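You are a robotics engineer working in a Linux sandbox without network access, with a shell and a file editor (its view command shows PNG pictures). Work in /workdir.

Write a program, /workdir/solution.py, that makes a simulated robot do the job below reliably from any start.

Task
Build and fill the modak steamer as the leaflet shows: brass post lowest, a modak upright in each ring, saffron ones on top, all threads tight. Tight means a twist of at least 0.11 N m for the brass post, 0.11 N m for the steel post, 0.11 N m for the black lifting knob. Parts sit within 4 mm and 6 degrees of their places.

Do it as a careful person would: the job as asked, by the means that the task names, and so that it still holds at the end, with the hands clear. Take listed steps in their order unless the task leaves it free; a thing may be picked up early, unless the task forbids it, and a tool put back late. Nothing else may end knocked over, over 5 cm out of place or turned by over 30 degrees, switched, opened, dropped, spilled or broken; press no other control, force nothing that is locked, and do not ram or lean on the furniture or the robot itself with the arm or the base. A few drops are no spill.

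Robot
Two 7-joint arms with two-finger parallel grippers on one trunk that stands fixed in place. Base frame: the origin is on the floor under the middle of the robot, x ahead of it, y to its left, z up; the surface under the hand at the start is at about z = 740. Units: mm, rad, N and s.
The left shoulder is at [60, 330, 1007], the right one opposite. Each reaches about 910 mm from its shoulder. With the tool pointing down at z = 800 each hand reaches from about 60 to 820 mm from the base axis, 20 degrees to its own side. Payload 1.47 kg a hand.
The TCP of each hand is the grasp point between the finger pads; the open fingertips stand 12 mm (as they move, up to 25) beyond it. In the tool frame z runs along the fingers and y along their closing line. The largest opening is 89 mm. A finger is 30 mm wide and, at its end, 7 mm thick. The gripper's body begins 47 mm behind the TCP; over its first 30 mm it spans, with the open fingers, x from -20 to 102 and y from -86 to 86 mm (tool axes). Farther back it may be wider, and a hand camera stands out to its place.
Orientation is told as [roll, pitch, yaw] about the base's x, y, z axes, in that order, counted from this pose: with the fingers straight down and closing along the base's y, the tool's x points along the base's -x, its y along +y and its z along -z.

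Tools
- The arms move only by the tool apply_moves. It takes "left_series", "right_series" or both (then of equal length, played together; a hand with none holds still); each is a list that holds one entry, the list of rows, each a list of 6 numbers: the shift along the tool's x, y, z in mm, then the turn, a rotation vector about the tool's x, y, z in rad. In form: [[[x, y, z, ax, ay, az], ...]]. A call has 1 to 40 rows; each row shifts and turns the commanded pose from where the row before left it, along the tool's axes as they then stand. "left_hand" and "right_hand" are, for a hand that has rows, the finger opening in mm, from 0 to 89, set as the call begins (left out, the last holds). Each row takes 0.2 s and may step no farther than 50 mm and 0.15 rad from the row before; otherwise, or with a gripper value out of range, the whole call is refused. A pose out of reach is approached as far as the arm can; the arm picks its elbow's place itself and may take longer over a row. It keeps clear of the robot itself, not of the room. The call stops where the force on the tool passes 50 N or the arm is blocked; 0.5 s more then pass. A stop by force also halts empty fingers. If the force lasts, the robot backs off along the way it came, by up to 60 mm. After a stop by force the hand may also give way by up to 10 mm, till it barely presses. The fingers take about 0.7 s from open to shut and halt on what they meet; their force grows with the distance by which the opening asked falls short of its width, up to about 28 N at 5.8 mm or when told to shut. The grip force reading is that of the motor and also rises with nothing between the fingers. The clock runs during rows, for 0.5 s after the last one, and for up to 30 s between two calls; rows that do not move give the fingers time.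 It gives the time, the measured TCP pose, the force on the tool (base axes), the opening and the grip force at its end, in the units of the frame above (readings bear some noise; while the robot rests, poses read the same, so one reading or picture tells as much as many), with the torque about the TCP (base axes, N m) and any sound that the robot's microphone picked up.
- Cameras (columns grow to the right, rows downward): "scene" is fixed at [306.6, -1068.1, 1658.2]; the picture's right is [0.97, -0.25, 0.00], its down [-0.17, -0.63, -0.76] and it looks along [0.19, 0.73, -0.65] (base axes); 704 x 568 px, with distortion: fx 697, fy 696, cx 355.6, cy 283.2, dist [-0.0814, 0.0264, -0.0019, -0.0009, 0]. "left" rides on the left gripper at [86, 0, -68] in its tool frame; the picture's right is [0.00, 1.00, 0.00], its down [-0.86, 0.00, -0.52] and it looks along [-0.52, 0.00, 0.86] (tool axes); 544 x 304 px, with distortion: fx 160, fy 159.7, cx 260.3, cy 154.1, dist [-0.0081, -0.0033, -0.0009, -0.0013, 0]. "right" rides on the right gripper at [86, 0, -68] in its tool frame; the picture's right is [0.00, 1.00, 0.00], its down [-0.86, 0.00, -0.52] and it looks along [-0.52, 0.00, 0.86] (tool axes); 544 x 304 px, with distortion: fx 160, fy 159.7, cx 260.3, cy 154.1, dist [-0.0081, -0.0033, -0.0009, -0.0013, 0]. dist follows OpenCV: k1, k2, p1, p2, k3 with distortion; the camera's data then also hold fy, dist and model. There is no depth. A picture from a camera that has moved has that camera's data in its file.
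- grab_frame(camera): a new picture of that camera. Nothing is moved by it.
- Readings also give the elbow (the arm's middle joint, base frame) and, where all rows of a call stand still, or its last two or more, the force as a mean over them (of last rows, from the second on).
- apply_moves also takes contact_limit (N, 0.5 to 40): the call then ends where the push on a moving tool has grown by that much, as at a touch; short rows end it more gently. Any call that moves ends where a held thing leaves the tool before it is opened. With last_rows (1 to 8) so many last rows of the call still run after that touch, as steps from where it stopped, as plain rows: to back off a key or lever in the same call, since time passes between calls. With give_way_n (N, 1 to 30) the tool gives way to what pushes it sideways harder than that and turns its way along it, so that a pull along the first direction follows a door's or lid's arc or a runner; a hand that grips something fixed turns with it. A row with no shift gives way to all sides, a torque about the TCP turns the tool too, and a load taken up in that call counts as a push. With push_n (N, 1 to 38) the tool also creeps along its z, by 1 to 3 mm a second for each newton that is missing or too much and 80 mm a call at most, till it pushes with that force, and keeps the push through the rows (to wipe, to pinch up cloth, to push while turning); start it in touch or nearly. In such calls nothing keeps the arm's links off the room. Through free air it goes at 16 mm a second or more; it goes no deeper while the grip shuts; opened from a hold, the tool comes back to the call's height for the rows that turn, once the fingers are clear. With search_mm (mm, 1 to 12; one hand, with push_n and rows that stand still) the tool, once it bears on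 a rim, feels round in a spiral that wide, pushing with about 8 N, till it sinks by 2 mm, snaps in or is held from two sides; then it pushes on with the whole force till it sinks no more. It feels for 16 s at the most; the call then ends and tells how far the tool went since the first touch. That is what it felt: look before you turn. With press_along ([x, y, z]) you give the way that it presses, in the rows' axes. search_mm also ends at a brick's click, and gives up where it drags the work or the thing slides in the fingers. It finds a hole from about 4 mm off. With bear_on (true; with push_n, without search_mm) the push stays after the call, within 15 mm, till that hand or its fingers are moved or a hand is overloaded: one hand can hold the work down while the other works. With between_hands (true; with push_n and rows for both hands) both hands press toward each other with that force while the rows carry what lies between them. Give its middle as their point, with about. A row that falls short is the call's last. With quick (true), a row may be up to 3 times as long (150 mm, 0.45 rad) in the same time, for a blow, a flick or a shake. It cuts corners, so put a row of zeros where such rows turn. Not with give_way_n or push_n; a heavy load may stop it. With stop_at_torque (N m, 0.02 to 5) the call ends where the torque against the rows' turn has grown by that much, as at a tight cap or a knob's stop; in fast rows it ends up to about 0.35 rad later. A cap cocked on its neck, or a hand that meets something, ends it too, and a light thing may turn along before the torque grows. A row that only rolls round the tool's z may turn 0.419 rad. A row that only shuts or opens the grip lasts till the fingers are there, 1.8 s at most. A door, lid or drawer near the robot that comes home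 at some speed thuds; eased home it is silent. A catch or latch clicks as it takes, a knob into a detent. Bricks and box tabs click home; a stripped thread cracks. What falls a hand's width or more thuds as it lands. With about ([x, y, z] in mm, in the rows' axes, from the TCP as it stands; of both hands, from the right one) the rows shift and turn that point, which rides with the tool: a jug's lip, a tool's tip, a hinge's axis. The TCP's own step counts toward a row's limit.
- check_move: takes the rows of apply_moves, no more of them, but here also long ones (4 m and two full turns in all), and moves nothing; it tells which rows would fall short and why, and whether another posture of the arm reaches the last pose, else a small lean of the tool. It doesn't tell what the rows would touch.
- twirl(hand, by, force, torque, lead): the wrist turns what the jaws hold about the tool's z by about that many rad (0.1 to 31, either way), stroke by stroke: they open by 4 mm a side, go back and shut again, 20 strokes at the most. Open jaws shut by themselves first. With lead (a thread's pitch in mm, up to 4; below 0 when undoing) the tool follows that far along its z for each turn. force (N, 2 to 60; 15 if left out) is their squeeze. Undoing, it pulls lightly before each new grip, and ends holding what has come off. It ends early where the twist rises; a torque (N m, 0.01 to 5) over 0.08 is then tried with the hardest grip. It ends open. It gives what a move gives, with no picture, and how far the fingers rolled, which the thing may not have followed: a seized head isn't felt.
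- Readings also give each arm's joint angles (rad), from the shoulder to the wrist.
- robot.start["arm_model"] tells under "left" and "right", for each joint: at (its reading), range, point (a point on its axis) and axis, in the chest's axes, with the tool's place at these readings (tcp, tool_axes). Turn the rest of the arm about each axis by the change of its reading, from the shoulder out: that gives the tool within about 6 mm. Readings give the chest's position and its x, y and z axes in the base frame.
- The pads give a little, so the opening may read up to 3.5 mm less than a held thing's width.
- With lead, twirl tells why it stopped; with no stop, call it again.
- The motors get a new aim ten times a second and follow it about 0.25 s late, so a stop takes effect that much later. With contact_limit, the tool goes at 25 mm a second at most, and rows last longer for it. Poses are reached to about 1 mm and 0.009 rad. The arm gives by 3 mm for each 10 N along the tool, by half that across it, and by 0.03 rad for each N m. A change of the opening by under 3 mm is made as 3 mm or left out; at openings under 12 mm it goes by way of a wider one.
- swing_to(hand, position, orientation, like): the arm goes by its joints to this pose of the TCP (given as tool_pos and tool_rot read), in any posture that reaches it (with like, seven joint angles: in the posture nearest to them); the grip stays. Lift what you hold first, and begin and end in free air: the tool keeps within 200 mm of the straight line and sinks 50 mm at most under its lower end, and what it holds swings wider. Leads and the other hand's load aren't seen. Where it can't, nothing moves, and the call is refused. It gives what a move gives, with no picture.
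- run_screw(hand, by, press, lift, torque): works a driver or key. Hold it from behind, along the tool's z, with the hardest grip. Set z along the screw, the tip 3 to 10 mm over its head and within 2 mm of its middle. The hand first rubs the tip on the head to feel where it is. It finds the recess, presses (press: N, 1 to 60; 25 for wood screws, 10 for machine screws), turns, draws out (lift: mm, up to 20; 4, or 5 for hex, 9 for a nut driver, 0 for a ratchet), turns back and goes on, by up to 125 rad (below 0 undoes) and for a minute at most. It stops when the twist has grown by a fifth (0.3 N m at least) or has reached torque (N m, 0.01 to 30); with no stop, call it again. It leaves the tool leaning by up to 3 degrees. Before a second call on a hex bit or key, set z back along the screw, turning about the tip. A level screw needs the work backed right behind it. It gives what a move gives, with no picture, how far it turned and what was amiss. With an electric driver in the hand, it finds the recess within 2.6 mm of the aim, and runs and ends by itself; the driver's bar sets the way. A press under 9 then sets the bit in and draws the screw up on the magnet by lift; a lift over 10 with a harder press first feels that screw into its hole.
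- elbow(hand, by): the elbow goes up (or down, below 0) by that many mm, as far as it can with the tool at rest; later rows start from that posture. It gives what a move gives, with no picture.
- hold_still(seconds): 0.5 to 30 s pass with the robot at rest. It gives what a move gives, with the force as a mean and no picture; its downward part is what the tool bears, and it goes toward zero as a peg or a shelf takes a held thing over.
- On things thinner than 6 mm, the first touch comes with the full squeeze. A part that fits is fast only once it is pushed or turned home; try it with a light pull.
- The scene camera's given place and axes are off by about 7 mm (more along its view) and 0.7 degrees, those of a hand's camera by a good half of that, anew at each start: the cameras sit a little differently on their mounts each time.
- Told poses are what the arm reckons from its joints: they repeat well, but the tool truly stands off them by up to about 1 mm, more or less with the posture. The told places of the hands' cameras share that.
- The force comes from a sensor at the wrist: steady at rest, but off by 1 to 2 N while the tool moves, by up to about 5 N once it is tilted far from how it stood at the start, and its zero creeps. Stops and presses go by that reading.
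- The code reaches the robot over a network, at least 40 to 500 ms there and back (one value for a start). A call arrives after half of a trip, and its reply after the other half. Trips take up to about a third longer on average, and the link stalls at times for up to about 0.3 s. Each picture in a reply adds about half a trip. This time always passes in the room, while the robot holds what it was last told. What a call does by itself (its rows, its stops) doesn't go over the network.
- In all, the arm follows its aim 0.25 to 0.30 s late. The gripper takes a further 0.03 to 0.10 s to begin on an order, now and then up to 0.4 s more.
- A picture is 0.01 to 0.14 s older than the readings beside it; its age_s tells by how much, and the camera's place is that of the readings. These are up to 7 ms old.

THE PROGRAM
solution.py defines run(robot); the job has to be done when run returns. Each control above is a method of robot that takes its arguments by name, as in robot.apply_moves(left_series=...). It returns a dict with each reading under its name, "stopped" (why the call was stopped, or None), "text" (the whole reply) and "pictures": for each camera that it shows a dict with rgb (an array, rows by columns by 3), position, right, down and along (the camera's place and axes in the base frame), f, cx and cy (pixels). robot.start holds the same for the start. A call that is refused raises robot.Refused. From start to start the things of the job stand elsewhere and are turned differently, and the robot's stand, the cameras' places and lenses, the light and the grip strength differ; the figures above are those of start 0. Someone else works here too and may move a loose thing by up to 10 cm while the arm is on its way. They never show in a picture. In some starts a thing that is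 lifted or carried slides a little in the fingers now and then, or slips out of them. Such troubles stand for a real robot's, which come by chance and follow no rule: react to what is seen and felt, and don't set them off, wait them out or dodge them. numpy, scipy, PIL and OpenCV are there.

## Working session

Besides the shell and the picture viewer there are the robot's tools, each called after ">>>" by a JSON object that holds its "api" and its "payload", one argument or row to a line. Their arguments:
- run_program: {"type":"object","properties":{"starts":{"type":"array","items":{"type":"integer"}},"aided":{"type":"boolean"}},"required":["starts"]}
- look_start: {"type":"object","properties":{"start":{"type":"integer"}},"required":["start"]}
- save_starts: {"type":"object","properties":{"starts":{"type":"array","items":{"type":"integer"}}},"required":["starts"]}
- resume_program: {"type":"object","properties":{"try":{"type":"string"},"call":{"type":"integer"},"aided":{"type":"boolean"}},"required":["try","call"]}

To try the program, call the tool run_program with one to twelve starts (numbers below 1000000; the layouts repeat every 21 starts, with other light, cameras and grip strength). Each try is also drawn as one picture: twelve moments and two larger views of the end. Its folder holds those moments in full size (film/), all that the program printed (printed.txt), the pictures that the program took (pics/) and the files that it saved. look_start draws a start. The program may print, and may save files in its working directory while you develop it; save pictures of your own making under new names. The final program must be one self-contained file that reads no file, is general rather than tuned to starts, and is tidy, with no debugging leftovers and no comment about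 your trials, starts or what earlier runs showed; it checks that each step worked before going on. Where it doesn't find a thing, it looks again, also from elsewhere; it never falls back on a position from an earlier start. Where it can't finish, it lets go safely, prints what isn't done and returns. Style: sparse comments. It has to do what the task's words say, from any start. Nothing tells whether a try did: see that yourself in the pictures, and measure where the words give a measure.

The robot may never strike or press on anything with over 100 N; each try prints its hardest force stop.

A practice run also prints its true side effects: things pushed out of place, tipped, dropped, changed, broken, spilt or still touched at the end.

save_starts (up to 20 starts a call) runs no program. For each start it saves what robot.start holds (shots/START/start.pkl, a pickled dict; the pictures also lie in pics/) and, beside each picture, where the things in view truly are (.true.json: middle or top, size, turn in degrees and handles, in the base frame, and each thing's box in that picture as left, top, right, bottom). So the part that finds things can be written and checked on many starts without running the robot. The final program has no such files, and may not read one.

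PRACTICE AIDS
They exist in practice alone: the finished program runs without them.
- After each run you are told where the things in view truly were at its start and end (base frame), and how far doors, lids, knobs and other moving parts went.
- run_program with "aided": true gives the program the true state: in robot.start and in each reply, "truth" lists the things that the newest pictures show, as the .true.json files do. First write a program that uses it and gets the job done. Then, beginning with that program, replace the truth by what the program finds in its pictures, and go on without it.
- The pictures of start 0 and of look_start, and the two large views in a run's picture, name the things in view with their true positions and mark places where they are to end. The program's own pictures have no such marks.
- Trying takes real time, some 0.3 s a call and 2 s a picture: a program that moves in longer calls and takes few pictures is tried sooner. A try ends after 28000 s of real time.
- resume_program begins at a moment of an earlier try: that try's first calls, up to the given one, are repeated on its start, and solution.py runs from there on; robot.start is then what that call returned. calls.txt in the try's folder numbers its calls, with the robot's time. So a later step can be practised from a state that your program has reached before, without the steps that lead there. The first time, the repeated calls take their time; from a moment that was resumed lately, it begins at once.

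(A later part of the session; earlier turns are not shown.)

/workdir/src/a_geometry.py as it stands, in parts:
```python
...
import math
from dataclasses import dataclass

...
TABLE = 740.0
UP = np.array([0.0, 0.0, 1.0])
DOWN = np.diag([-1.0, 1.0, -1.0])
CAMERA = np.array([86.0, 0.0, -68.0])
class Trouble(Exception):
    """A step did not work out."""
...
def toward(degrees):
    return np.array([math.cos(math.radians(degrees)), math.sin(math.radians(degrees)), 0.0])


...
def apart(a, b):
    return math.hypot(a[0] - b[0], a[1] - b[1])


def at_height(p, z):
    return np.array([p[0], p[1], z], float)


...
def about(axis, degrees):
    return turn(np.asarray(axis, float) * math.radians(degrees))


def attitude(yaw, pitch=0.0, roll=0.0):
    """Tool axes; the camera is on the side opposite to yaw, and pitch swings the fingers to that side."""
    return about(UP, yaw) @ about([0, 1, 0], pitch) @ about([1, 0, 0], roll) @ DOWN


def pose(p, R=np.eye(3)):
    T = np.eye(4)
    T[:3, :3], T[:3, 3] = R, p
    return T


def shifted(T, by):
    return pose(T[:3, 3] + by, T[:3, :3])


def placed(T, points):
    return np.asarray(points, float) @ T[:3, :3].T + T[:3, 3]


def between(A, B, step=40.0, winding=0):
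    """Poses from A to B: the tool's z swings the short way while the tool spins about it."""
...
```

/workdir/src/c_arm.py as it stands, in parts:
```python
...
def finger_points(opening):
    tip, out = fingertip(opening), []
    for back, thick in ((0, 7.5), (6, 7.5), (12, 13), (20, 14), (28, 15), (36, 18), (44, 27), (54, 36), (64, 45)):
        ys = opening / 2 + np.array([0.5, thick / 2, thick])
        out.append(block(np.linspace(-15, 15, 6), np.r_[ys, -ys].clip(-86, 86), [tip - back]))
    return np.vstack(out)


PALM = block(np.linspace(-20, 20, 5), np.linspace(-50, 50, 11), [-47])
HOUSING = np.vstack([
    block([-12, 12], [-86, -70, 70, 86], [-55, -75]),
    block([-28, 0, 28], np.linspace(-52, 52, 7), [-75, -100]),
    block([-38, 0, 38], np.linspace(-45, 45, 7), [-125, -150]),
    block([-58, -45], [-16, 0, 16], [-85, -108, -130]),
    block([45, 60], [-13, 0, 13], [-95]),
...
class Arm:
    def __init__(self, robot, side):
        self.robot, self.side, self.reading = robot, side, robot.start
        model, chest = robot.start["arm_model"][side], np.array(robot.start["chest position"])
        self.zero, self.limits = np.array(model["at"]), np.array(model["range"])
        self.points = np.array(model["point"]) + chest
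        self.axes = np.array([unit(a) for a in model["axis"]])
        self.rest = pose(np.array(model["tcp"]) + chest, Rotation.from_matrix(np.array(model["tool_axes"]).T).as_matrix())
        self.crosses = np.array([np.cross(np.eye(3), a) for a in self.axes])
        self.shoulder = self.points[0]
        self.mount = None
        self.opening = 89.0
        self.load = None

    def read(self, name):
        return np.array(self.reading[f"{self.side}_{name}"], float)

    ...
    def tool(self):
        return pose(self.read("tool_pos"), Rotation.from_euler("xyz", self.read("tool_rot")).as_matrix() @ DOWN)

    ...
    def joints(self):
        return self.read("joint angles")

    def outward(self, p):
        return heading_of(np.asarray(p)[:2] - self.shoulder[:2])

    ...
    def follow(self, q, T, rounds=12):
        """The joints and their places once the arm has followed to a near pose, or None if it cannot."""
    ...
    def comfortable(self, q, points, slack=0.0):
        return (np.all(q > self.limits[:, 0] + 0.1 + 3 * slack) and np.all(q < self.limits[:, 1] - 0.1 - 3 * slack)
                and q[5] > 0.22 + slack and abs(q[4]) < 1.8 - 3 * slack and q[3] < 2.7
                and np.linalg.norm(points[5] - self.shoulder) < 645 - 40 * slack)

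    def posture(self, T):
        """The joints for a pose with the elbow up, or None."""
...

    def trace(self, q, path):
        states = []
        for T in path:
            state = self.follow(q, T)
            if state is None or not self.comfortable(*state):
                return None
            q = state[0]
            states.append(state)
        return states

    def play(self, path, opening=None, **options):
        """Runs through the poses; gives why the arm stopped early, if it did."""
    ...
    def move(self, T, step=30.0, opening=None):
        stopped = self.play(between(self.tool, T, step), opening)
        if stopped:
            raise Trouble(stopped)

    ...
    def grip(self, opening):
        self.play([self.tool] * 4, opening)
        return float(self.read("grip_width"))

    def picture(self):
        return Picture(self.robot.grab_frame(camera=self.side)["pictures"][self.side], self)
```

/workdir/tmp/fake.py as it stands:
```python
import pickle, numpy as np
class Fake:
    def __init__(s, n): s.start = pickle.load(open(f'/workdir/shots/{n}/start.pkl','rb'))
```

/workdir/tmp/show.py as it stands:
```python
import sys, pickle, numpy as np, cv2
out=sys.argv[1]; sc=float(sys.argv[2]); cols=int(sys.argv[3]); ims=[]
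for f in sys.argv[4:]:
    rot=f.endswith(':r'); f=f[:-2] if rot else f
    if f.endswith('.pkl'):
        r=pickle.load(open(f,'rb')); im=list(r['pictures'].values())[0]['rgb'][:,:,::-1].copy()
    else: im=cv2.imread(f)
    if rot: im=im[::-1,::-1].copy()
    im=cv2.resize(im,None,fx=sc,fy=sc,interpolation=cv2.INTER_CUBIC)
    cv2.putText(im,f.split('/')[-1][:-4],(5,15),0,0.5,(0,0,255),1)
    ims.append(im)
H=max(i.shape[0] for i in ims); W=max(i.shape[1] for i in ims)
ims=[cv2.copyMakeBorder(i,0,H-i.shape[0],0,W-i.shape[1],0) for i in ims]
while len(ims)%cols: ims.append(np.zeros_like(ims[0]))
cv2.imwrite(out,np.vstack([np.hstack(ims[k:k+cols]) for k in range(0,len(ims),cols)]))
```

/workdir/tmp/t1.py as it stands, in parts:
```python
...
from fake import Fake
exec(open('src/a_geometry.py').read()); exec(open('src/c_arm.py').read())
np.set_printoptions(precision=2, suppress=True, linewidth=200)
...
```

```bash
cd /workdir && python3 - <<'EOF'
s=open('src/c_arm.py').read()
s=s.replace('''        return (np.all(q > self.limits[:, 0] + 0.1 + 3 * slack) and np.all(q < self.limits[:, 1] - 0.1 - 3 * slack)
                and q[5] > 0.22 + slack and abs(q[4]) < 1.8 - 3 * slack and q[3] < 2.7
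                and np.linalg.norm(points[5] - self.shoulder) < 645 - 40 * slack)
''','''        stretch, edge = np.linalg.norm(points[5] - self.shoulder), 0.1 + 3 * slack
        bent_wrist = q[5] > 0.2 + 2 * slack and abs(q[4]) < 1.8 - 4 * slack
        straight_wrist = stretch > 570 + 400 * slack and q[5] > 2 * slack - 0.1 and abs(q[4]) < 0.9 - 4 * slack
        return ((bent_wrist or straight_wrist) and stretch < 646 - 30 * slack
                and np.all(q > self.limits[:, 0] + edge) and np.all(q < self.limits[:, 1] - edge))
''')
s=s.replace('''    def trace(self, q, path):
        states = []
        for T in path:
            state = self.follow(q, T)
            if state is None or not self.comfortable(*state):
                return None
            q = state[0]
            states.append(state)
        return states
''','''    def clear(self, T, points, ground, opening, load=None, wide=False):
        """Whether hand, load and forearm are above everything; wide asks for room to spare."""
        near, gap = (10, 8) if wide else (2, 1)
        forearm = np.linspace(points[3], points[5], 6)
        return (ground.above(placed(T, finger_points(opening)), near) > gap
                and ground.above(placed(T, PALM), near) > gap
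                and ground.above(placed(T, HOUSING), 10) > gap + 3
                and ground.above(np.vstack([forearm, points[6]]), 50) > 50
                and (load is None or ground.above(placed(T, load), near) > gap))

    def trace(self, q, path, ground=None):
        """The joints at the end of a path, or None if the arm cannot go it."""
        for T in path:
            state = self.follow(q, T)
            if state is None or not self.comfortable(*state) or np.abs(state[0] - q).max() > 0.45:
                return None
            if ground and not self.clear(T, state[1], ground, self.opening, self.load, wide=True):
                return None
            q = state[0]
        return q

    def detours(self, goal):
        start = self.tool
        yield []
        for rise, pull, neutral in sorted(itertools.product(range(0, 330, 40), (0, 50, 130), (0, 1)),
                                          key=lambda c: c[0] + 1.5 * c[1] + 120 * c[2]):
            z = max(start[2, 3], goal[2, 3]) + rise
            if z > 1130:
                continue
            a, b = (pose(at_height(T[:3, 3], z) - pull * toward(self.outward(T[:3, 3]))
                         * (apart(T[:3, 3], self.shoulder) > 500), T[:3, :3]) for T in (start, goal))
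            if not neutral:
                yield [a, b]
                continue
            out = self.outward(a[:3, 3] + b[:3, 3] - self.shoulder)
            for spin in (180, 100, 260):
                yield [a, pose(at_height(self.shoulder + 520 * toward(out), z), attitude(out + spin)), b]

    def route(self, goal, ground, then=()):
        """A clear path to the goal from which the poses in then can be reached, or None."""
        step = 45 if self.load is None else 30
        for stops in self.detours(goal):
            q, last, path = self.joints, self.tool, []
            for T in stops + [goal]:
                if np.allclose(T, last, atol=0.01):
                    continue
                for winding in (0, -1, 1):
                    leg = between(last, T, step, winding)
                    end = self.trace(q, leg, ground)
                    if end is not None:
                        break
                else:
                    break
                q, last, path = end, T, path + leg + [T]
            else:
                if self.trace(q, [T for a, b in zip([goal, *then], then) for T in between(a, b)]) is not None:
                    return path + [goal]
        return None

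    def travel(self, goal, ground, then=()):
        path = self.route(goal, ground, then)
        stopped = self.play(path) if path else None
        if stopped:
            raise Trouble(stopped)
        return path is not None

    def park(self, ground):
        out = math.copysign(38, self.shoulder[1])
        home = pose(at_height(self.shoulder + 400 * toward(out), 1070), attitude(out + 180))
        if not self.travel(home, ground):
            self.move(shifted(self.tool, max(0.0, 1000 - self.tool[2, 3]) * UP))
        like = self.posture(home)[0]
        if np.abs(self.joints - like).max() > 0.1:
            self.reading = self.robot.swing_to(
                hand=self.side, position=home[:3, 3].tolist(), like=like.tolist(),
                orientation=Rotation.from_matrix(home[:3, :3] @ DOWN.T).as_euler("xyz").tolist())

    def viewpoints(self, target, distance, spins):
        """Tool poses that see the target, from straight above where the reach allows."""
        out, found = self.outward(target), []
        for lean, spin in itertools.product(range(0, 45, 8), spins):
            tip = about(toward(out + 90), -lean)
            R = tip @ attitude(out + 180 + spin, 12.5)
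            T = pose(target + distance * tip @ UP - R @ CAMERA, R)
            state = self.posture(T)
            if state:
                found.append((lean / 3 + abs(state[0][6] - self.joints[6]) + 6 * max(0, 0.55 - state[0][5]), T))
        return [T for _, T in sorted(found, key=lambda c: c[0])]

    def look(self, target, distance, ground, spins=range(-135, 136, 45)):
        if self.opening < 89:
            self.grip(89)
        for T in self.viewpoints(target, distance, spins)[:4]:
            if self.travel(T, ground):
                return self.picture()
        return None
''')
open('src/c_arm.py','w').write(s)
EOF
cat > src/b_vision.py <<'EOF'

# ---------------------------------------------------------------- pictures

class Picture:
    def __init__(self, data, arm):
        self.rgb, self.arm, self.tool = data["rgb"], arm, arm.tool
        self.told = pose(data["position"], np.array([data["right"], data["down"], data["along"]]).T)
        self.focus, self.centre = np.array([data["f"], data["fy"]]), np.array([data["cx"], data["cy"]])
        self.dist = np.array(data["dist"], float)


class Ground:
    """Heights over the table, widened by 2, 10 and 50 mm."""
    CELL, CORNER, SHAPE = 2.0, np.array([150.0, -850.0]), (500, 900)

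    def __init__(self, heights):
        self.maps = {by: cv2.dilate(heights, cv2.getStructuringElement(cv2.MORPH_ELLIPSE, (by + 1, by + 1)))
                     for by in (2, 10)}
        self.maps[50] = cv2.dilate(self.maps[10], np.ones((33, 33)))

    def above(self, points, widened):
        i, j = np.clip(np.rint((points[:, :2] - self.CORNER) / self.CELL), 0, np.array(self.SHAPE) - 1).astype(int).T
        return (points[:, 2] - self.maps[widened][i, j]).min() - TABLE

EOF
cat > dev/x1.py <<'EOF'
def run(robot):
    H = np.full(Ground.SHAPE, 50, np.float32); H[355:] = 270
    g = Ground(H)
    arms = [Arm(robot, s) for s in ('left', 'right')]
    for a in arms: a.park(g)
    for a, ys in zip(arms, ((620, 350, 80), (-470, -200))):
        for k, y in enumerate(ys):
            for x in (400, 600, 790)[::1 - 2 * (k % 2)]:
                p = a.look(np.array([x, y, TABLE]), 320, g)
                print(a.side, x, y, p and p.told[:3, 3], a.joints, a.reading['t'])
        a.park(g)
EOF
cat src/a_geometry.py src/b_vision.py src/c_arm.py dev/x1.py > solution.py
```

```text
(no output)
```

>>> {"api": "run_program", "payload": {
  "starts": [1,8]
}}

```text
start 1: the program ran to its end; ended at 61 s after 37 calls; force stops 0; side effects: none; picture: runs/018_start1/film.png
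truly, at the start (base frame, mm): steamer base middle [698.0, 94.0, 763.0], turned 0.0 degrees; steamer plate middle [546.0, 318.0, 747.0], turned -99.0 degrees; white modak middle [562.0, -24.0, 761.0], turned -97.0 degrees; white modak middle [766.0, -76.0, 761.0], turned 136.0 degrees; white modak middle [654.0, -138.0, 761.0], turned 47.0 degrees; white modak middle [836.0, -202.0, 761.0], turned -142.0 degrees; steamer plate middle [732.0, 579.0, 747.0], turned 7.0 degrees; white modak middle [870.0, -48.0, 761.0], turned 87.0 degrees; white modak middle [758.0, -249.0, 761.0], turned -163.0 degrees; white modak middle [712.0, -355.0, 761.0], turned -103.0 degrees; white modak middle [632.0, -354.0, 761.0], turned -115.0 degrees; steamer plate middle [803.0, 340.0, 747.0], turned -49.0 degrees; saffron modak middle [498.0, 89.0, 761.0], turned -129.0 degrees; saffron modak middle [560.0, -233.0, 761.0], turned 109.0 degrees; saffron modak middle [472.0, -88.0, 761.0], turned -98.0 degrees; saffron modak middle [467.0, -233.0, 761.0], turned -77.0 degrees
truly, at the end (base frame, mm): steamer base middle [698.0, 94.0, 763.0], turned 0.0 degrees; steamer plate middle [546.0, 318.0, 747.0], turned -99.0 degrees; white modak middle [562.0, -24.0, 761.0], turned -97.0 degrees; white modak middle [766.0, -76.0, 761.0], turned 136.0 degrees; white modak middle [654.0, -138.0, 761.0], turned 47.0 degrees; white modak middle [836.0, -202.0, 761.0], turned -142.0 degrees; steamer plate middle [732.0, 579.0, 747.0], turned 7.0 degrees; white modak middle [870.0, -48.0, 761.0], turned 87.0 degrees; white modak middle [758.0, -249.0, 761.0], turned -163.0 degrees; white modak middle [712.0, -355.0, 761.0], turned -103.0 degrees; white modak middle [632.0, -354.0, 761.0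], turned -115.0 degrees; steamer plate middle [803.0, 340.0, 747.0], turned -49.0 degrees; saffron modak middle [498.0, 89.0, 761.0], turned -129.0 degrees; saffron modak middle [560.0, -233.0, 761.0], turned 109.0 degrees; saffron modak middle [472.0, -88.0, 761.0], turned -98.0 degrees; saffron modak middle [467.0, -233.0, 761.0], turned -77.0 degrees
left 400 620 [ 399.9  619.4 1060.8] [-0.661 -0.485 -0.042  2.538 -0.03   0.869  0.021] 18.3
left 600 620 [ 601.2  618.3 1059.2] [-0.531  0.089  0.042  1.976 -0.01   0.86   0.007] 20.9
left 790 620 [ 790.5  619.3 1060.5] [-0.417  0.744  0.07   1.018 -0.052  1.159  0.024] 23.2
left 790 350 [ 789.8  348.8 1059.4] [-0.201  0.499  0.229  1.419 -0.131  1.023  0.072] 25.8
left 600 350 [ 600.1  348.7 1060. ] [-0.272 -0.155  0.227  2.248  0.049  0.827 -0.04 ] 28.2
left 400 350 [ 401.1  348.1 1059.5] [-0.223 -0.951  0.145  2.798  0.148  1.077 -0.122] 30.6
left 400 80 [ 400.6   79.3 1061.4] [ 0.187 -0.634  0.4    2.597  0.316  0.935 -0.255] 33.2
left 600 80 [ 601.6   80.3 1059.5] [-0.021  0.037  0.456  2.044 -0.016  0.852  0.012] 35.6
left 790 80 [ 790.2   78.2 1060.2] [ 0.122  0.693  0.342  1.134 -0.251  1.127  0.119] 38.0
right 400 -470 [ 400.6 -472.3 1060.6] [-0.476 -0.82   0.073  2.742  0.073  1.    -0.056] 44.1
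right 600 -470 [ 601.3 -471.5 1059.9] [-0.424 -0.093  0.168  2.187  0.021  0.827 -0.016] 46.5
right 790 -470 [ 790.7 -471.1 1059.5] [-0.351  0.553  0.227  1.339 -0.143  1.045  0.075] 48.9
right 790 -200 [ 791.8 -201.6 1060.5] [-0.061  0.564  0.333  1.333 -0.208  1.061  0.113] 51.5
right 600 -200 [ 600.  -201.7 1059.6] [-0.159 -0.113  0.386  2.204  0.058  0.819 -0.042] 53.9
right 400 -200 [ 401.7 -201.9 1060.2] [ 0.023 -0.866  0.288  2.74   0.291  1.045 -0.25 ] 56.3

start 8: the program ran to its end; ended at 71 s after 37 calls; force stops 0; side effects: none; picture: runs/018_start8/film.png
truly, at the start (base frame, mm): steamer base middle [645.0, 51.0, 763.0], turned -95.0 degrees; steamer plate middle [575.0, 245.0, 747.0], turned -90.0 degrees; white modak middle [403.0, 46.0, 761.0], turned 65.0 degrees; white modak middle [607.0, -94.0, 761.0], turned 175.0 degrees; white modak middle [729.0, -163.0, 761.0], turned -145.0 degrees; white modak middle [630.0, -284.0, 761.0], turned 91.0 degrees; steamer plate middle [590.0, 445.0, 747.0], turned 150.0 degrees; white modak middle [411.0, -282.0, 761.0], turned -121.0 degrees; white modak middle [643.0, -178.0, 761.0], turned 47.0 degrees; white modak middle [824.0, -247.0, 761.0], turned -57.0 degrees; white modak middle [484.0, -22.0, 761.0], turned -42.0 degrees; steamer plate middle [884.0, 299.0, 747.0], turned -68.0 degrees; saffron modak middle [720.0, 254.0, 761.0], turned -30.0 degrees; saffron modak middle [433.0, -161.0, 761.0], turned -94.0 degrees; saffron modak middle [509.0, -232.0, 761.0], turned -86.0 degrees; saffron modak middle [738.0, -264.0, 761.0], turned 48.0 degrees
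truly, at the end (base frame, mm): steamer base middle [645.0, 51.0, 763.0], turned -95.0 degrees; steamer plate middle [575.0, 245.0, 747.0], turned -90.0 degrees; white modak middle [403.0, 46.0, 761.0], turned 65.0 degrees; white modak middle [607.0, -94.0, 761.0], turned 175.0 degrees; white modak middle [729.0, -163.0, 761.0], turned -145.0 degrees; white modak middle [630.0, -284.0, 761.0], turned 91.0 degrees; steamer plate middle [590.0, 445.0, 747.0], turned 150.0 degrees; white modak middle [411.0, -282.0, 761.0], turned -121.0 degrees; white modak middle [643.0, -178.0, 761.0], turned 47.0 degrees; white modak middle [824.0, -247.0, 761.0], turned -57.0 degrees; white modak middle [484.0, -22.0, 761.0], turned -42.0 degrees; steamer plate middle [884.0, 299.0, 747.0], turned -68.0 degrees; saffron modak middle [720.0, 254.0, 761.0], turned -30.0 degrees; saffron modak middle [433.0, -161.0, 761.0], turned -94.0 degrees; saffron modak middle [509.0, -232.0, 761.0], turned -86.0 degrees; saffron modak middle [738.0, -264.0, 761.0], turned 48.0 degrees
left 400 620 [ 399.4  619.3 1060. ] [-0.653 -0.485 -0.049  2.539 -0.035  0.869  0.024] 20.7
left 600 620 [ 600.1  620.5 1059.3] [-0.524  0.091  0.033  1.976 -0.009  0.857  0.012] 23.6
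left 790 620 [ 789.   619.2 1059.8] [-0.414  0.745  0.065  1.009 -0.047  1.171  0.019] 26.5
left 790 350 [ 788.5  349.4 1059.4] [-0.199  0.496  0.223  1.426 -0.127  1.012  0.07 ] 29.6
left 600 350 [ 599.5  349.7 1060.3] [-0.267 -0.157  0.222  2.251  0.051  0.82  -0.04 ] 32.5
left 400 350 [ 400.4  349.4 1060.3] [-0.22  -0.951  0.136  2.796  0.145  1.079 -0.12 ] 35.5
left 400 80 [ 398.8   79.2 1059.9] [ 0.175 -0.632  0.412  2.594  0.323  0.944 -0.264] 38.6
left 600 80 [ 600.3   79.3 1059.1] [-0.04   0.038  0.478  2.044 -0.028  0.848  0.017] 41.6
left 790 80 [ 789.6   80.9 1060.7] [ 0.105  0.695  0.365  1.133 -0.257  1.133  0.12 ] 44.5
right 400 -470 [ 399.4 -471.5 1059.9] [-0.475 -0.819  0.075  2.744  0.068  0.995 -0.058] 51.4
right 600 -470 [ 599.2 -471.9 1060.2] [-0.421 -0.093  0.159  2.185  0.037  0.829 -0.028] 54.3
right 790 -470 [ 788.9 -471.5 1059. ] [-0.34   0.553  0.211  1.337 -0.14   1.049  0.077] 57.2
right 790 -200 [ 789.2 -200.7 1059.8] [-0.054  0.559  0.323  1.342 -0.206  1.056  0.11 ] 60.4
right 600 -200 [ 599.3 -201.1 1058.5] [-0.15  -0.105  0.375  2.196  0.054  0.827 -0.042] 63.3
right 400 -200 [ 399.6 -201.6 1059.8] [ 0.024 -0.869  0.288  2.744  0.288  1.038 -0.251] 66.2
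```

```bash
cd /workdir && python3 tmp/show.py tmp/a.png 1 3 $(ls runs/018_start8/pics/*.png | grep -v 000_)
```

```text
(no output)
```

View /workdir/tmp/a.png

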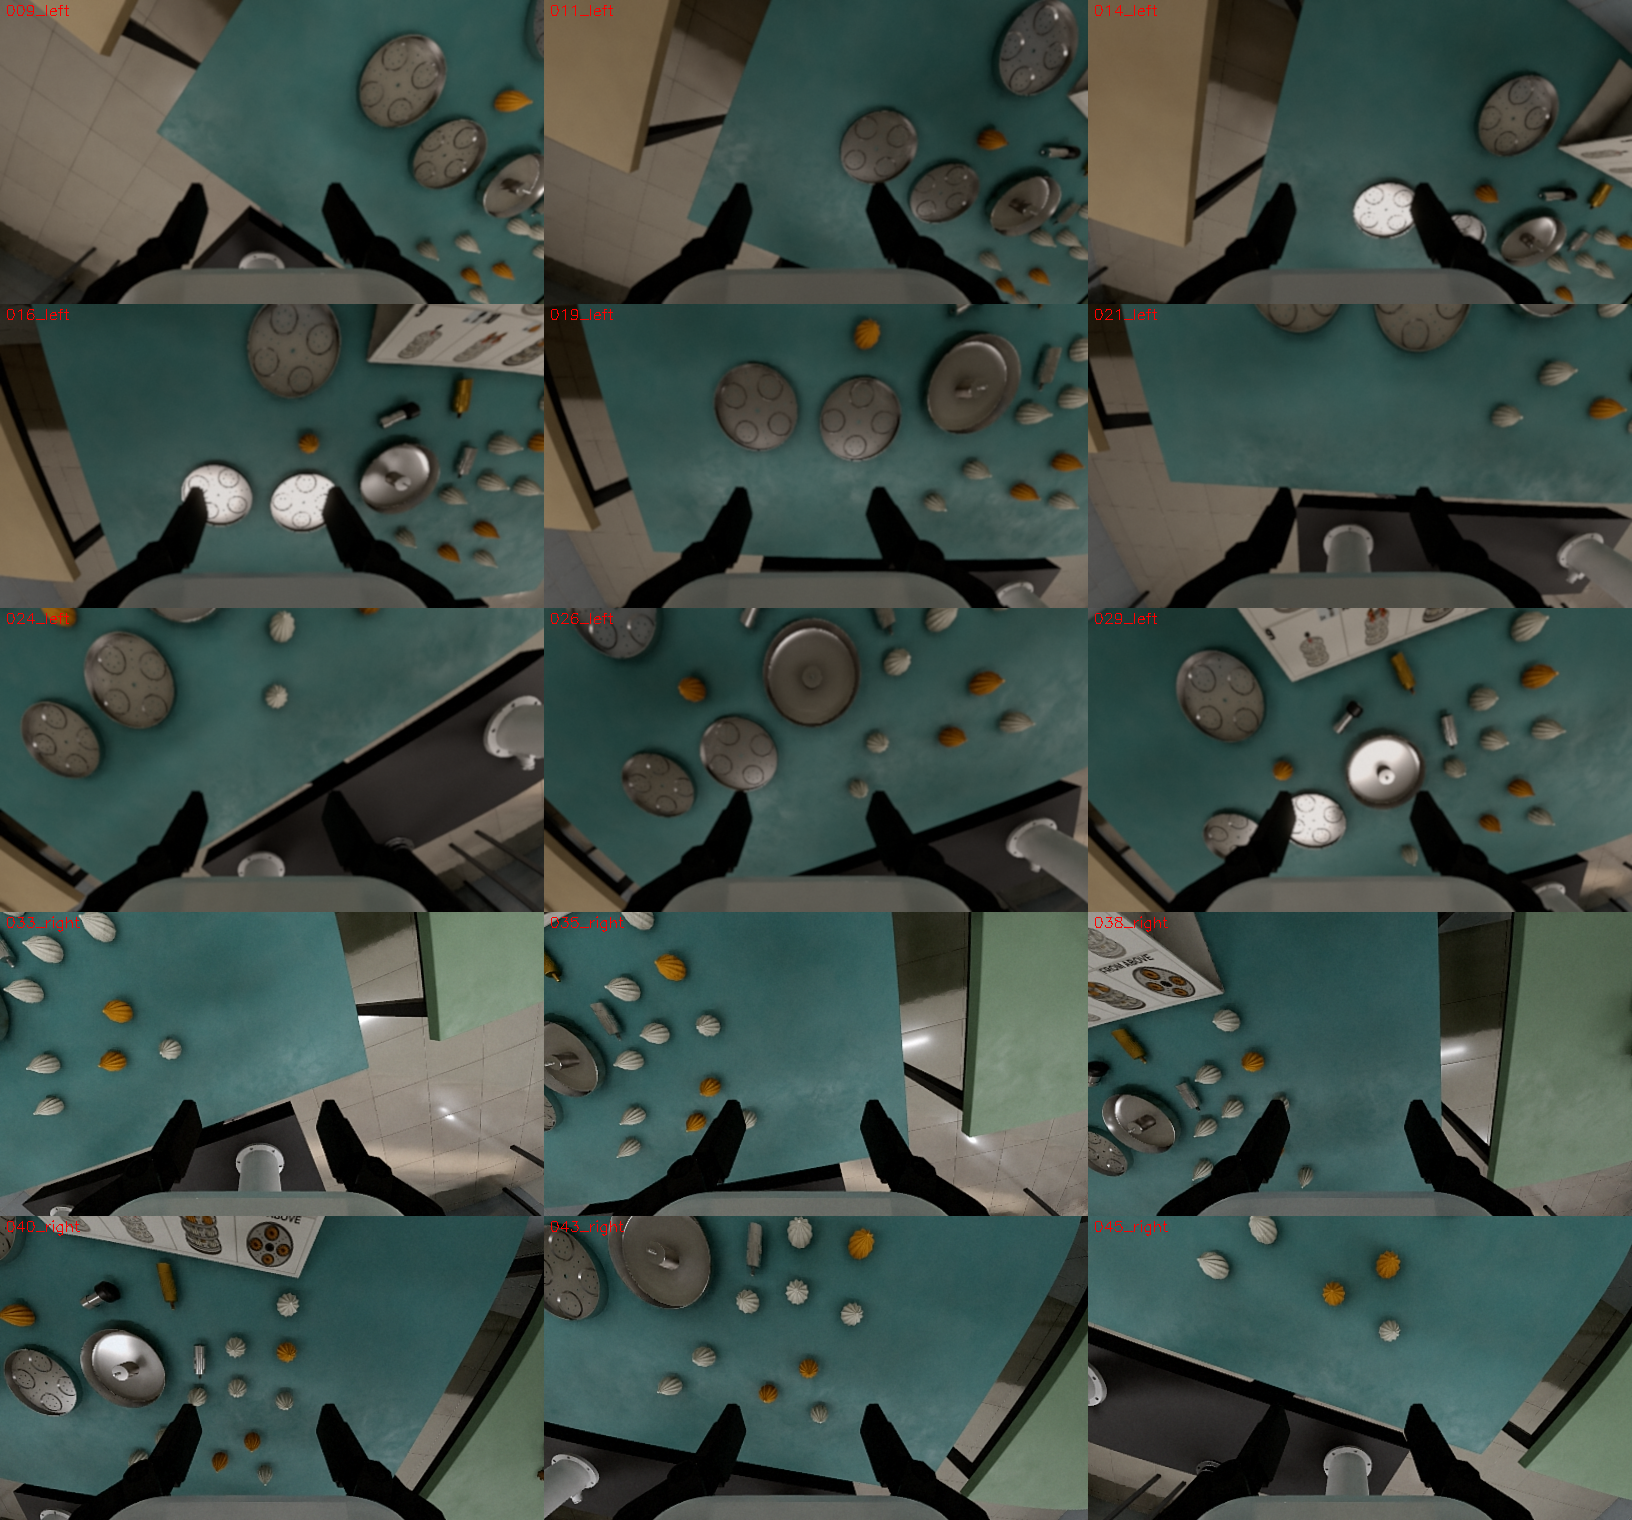

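```bash
cd /workdir && cat > src/b_vision.py <<'EOF'

# ---------------------------------------------------------------- pictures

class Picture:
    """A hand camera's picture; its geometry follows the arm's latest estimate of the camera's mount."""

    def __init__(self, data, arm):
        self.rgb, self.arm, self.tool, self.opening = data["rgb"], arm, arm.tool, arm.opening
        self.told = pose(data["position"], np.array([data["right"], data["down"], data["along"]]).T)
        self.focus, self.centre = np.array([data["f"], data["fy"]]), np.array([data["cx"], data["cy"]])
        self.dist = np.array(data["dist"], float)

    @property
    def frame(self):
        return self.told @ self.arm.mount

    def project(self, points, frame=None):
        frame = self.frame if frame is None else frame
        q = (np.asarray(points, float) - frame[:3, 3]) @ frame[:3, :3]
        x, y = (q[..., i] / np.maximum(q[..., 2], 0.3 * np.linalg.norm(q, axis=-1)) for i in (0, 1))
        k1, k2, p1, p2, k3 = self.dist
        r2 = x * x + y * y
        s = 1 + r2 * (k1 + r2 * (k2 + r2 * k3))
        return np.stack([x * s + 2 * p1 * x * y + p2 * (r2 + 2 * x * x),
                         y * s + 2 * p2 * x * y + p1 * (r2 + 2 * y * y)], -1) * self.focus + self.centre

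    def on_plane(self, pixels, plane):
        """Where the pixels' rays meet the xy plane of a pose, in that pose's axes."""
        flat = cv2.undistortPoints(((pixels - self.centre) / self.focus).reshape(-1, 1, 2), np.eye(3), self.dist)
        frame = np.linalg.inv(plane) @ self.frame
        rays = np.c_[flat.reshape(-1, 2), np.ones(len(flat))] @ frame[:3, :3].T
        return (frame[:3, 3] - rays * frame[2, 3] / rays[:, 2:])[:, :2]

    def sample(self, image, points):
        return cv2.remap(image, self.project(points).astype(np.float32), None, cv2.INTER_LINEAR)

    def outline(self, parts, grow=0):
        mask = np.zeros(self.rgb.shape[:2], np.uint8)
        for points in parts:
            cv2.fillConvexPoly(mask, cv2.convexHull(np.rint(self.project(points)).astype(np.int32)), 1)
        return cv2.dilate(mask, np.ones((2 * grow + 1, 2 * grow + 1))) > 0

    @cached_property
    def unblocked(self):
        """The pixels that the gripper leaves free."""
        fingers = finger_points(self.opening)
        mask = self.outline([placed(self.tool, fingers[side * fingers[:, 1] > 0]) for side in (-1, 1)], 10)
        mask[245:] = True
        return ~mask

    @cached_property
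    def cover(self):
        """From 0 on the green-blue table, even in shadow or glare, to 1 on anything else."""
        r, g, b = cv2.split(cv2.GaussianBlur(self.rgb.astype(np.float32), (0, 0), 0.6))
        tint = (0.75 * g + 0.25 * b - r) / (g + r + 12)
        usual = np.median(tint[tint > 0.1]) if (tint > 0.1).any() else 0.2
        local = cv2.morphologyEx(cv2.GaussianBlur(tint, (0, 0), 2), cv2.MORPH_CLOSE, np.ones((45, 45)))
        local = np.clip(cv2.GaussianBlur(local, (0, 0), 5), 0.45 * usual, usual)
        return np.clip((0.75 - tint / local) / 0.6, 0, 1).astype(np.float32)


CELL = 2.0
GRID = np.stack(np.meshgrid(np.arange(150, 1150, CELL), np.arange(-850, 950, CELL), indexing="ij"), -1)


def cell_of(points):
    return np.clip(np.rint((np.asarray(points)[..., :2] - GRID[0, 0]) / CELL), 0,
                   np.array(GRID.shape[:2]) - 1).astype(int)


def disc(radius):
    size = 2 * round(radius / CELL) + 1
    return cv2.getStructuringElement(cv2.MORPH_ELLIPSE, (size, size))


class Chart:
    """The table from above, each place taken from the picture that sees it most steeply."""

    def __init__(self, pictures, hidden=()):
        points = np.dstack([GRID, np.full(GRID.shape[:2], TABLE + 12)])
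        slope = np.full(GRID.shape[:2], 1.0)
        layers = np.zeros((*GRID.shape[:2], 4), np.float32)
        for picture in pictures:
            eye = picture.frame[:3, 3]
            reach = eye[2] - TABLE - 12
            (i0, j0), (i1, j1) = cell_of(eye - reach), cell_of(eye + reach)
            part = np.s_[i0:i1 + 1, j0:j1 + 1]
            free = (picture.unblocked & ~picture.outline(hidden, 3)).astype(np.float32)
            steep = np.linalg.norm(GRID[part] - eye[:2], axis=2) / reach
            better = (picture.sample(free, points[part]) > 0.99) & (steep < slope[part])
            slope[part][better] = steep[better]
            layers[part][better] = picture.sample(np.dstack([picture.rgb, picture.cover]), points[part])[better]
        self.seen, self.rgb, self.cover = slope < 1.0, layers[..., :3], layers[..., 3]


class Ground:
    """Heights over the table, widened by 2, 10 and 50 mm."""

    def __init__(self, heights):
        self.maps = {by: cv2.dilate(heights, disc(by)) for by in (2, 10)}
        self.maps[50] = cv2.dilate(self.maps[10], np.ones((33, 33)))

    def above(self, points, widened):
        i, j = cell_of(points).T
        return (points[:, 2] - self.maps[widened][i, j]).min() - TABLE

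EOF
sed -i 's/^from dataclasses import dataclass/from dataclasses import dataclass\nfrom functools import cached_property/' src/a_geometry.py
sed -i 's/        self.mount = None/        self.mount, self.calibrated = np.eye(4), False/' src/c_arm.py
cat > tmp/off.py <<'EOF'
import sys,time,glob,json,pickle,os
sys.path.insert(0,'/workdir/tmp')
from fake import Fake
for f in sorted(glob.glob('/workdir/src/*.py')): exec(compile(open(f).read(),f,'exec'))
np.set_printoptions(precision=2, suppress=True, linewidth=200)
CAMR=np.array([[0,1,0],[-0.856,0,-0.517],[-0.517,0,0.856]]).T
class FakeArm:
    def __init__(s,side): s.side=side; s.mount=np.eye(4); s.opening=89; s.tool=np.eye(4)
def load(f, arm, opening=89):
    d=json.load(open(f[:-4]+'.json')); d['rgb']=cv2.imread(f)[:,:,::-1].copy()
    R=np.array([d['right'],d['down'],d['along']]).T@CAMR.T
    arm.tool=pose(np.array(d['position'])-R@CAMERA,R); arm.opening=opening
    p=Picture(d,arm); p.name=f; return p
def load_run(run):
    arms={s:FakeArm(s) for s in('left','right')}
    return [load(f,arms[f.split('_')[-1][:-4]]) for f in sorted(glob.glob(run+'/pics/*.png')) if '/000_' not in f and 'scene' not in f], arms
def truth(s):
    t=json.load(open(f'/workdir/shots/{s%21}/pics/000_scene.true.json'))
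    return t if isinstance(t,list) else t.get('things',t)
def top(im): return np.ascontiguousarray(im[::-1,::-1])
EOF
cat > tmp/t2.py <<'EOF'
exec(open('/workdir/tmp/off.py').read())
out=[]
for run in sys.argv[1:]:
    ps,arms=load_run(run); t=time.time(); c=Chart(ps); print(time.time()-t)
    out.append(np.hstack([top(c.rgb[:,:,::-1]),top(np.dstack([c.cover*255]*3))]))
cv2.imwrite('tmp/a.png',np.vstack(out))
EOF
python3 tmp/t2.py runs/018_start1 runs/018_start8
```

```text
0.4551382064819336
0.3947420120239258[ WARN:0@1.412] global loadsave.cpp:1063 imwrite_ Unsupported depth image for selected encoder is fallbacked to CV_8U.
```

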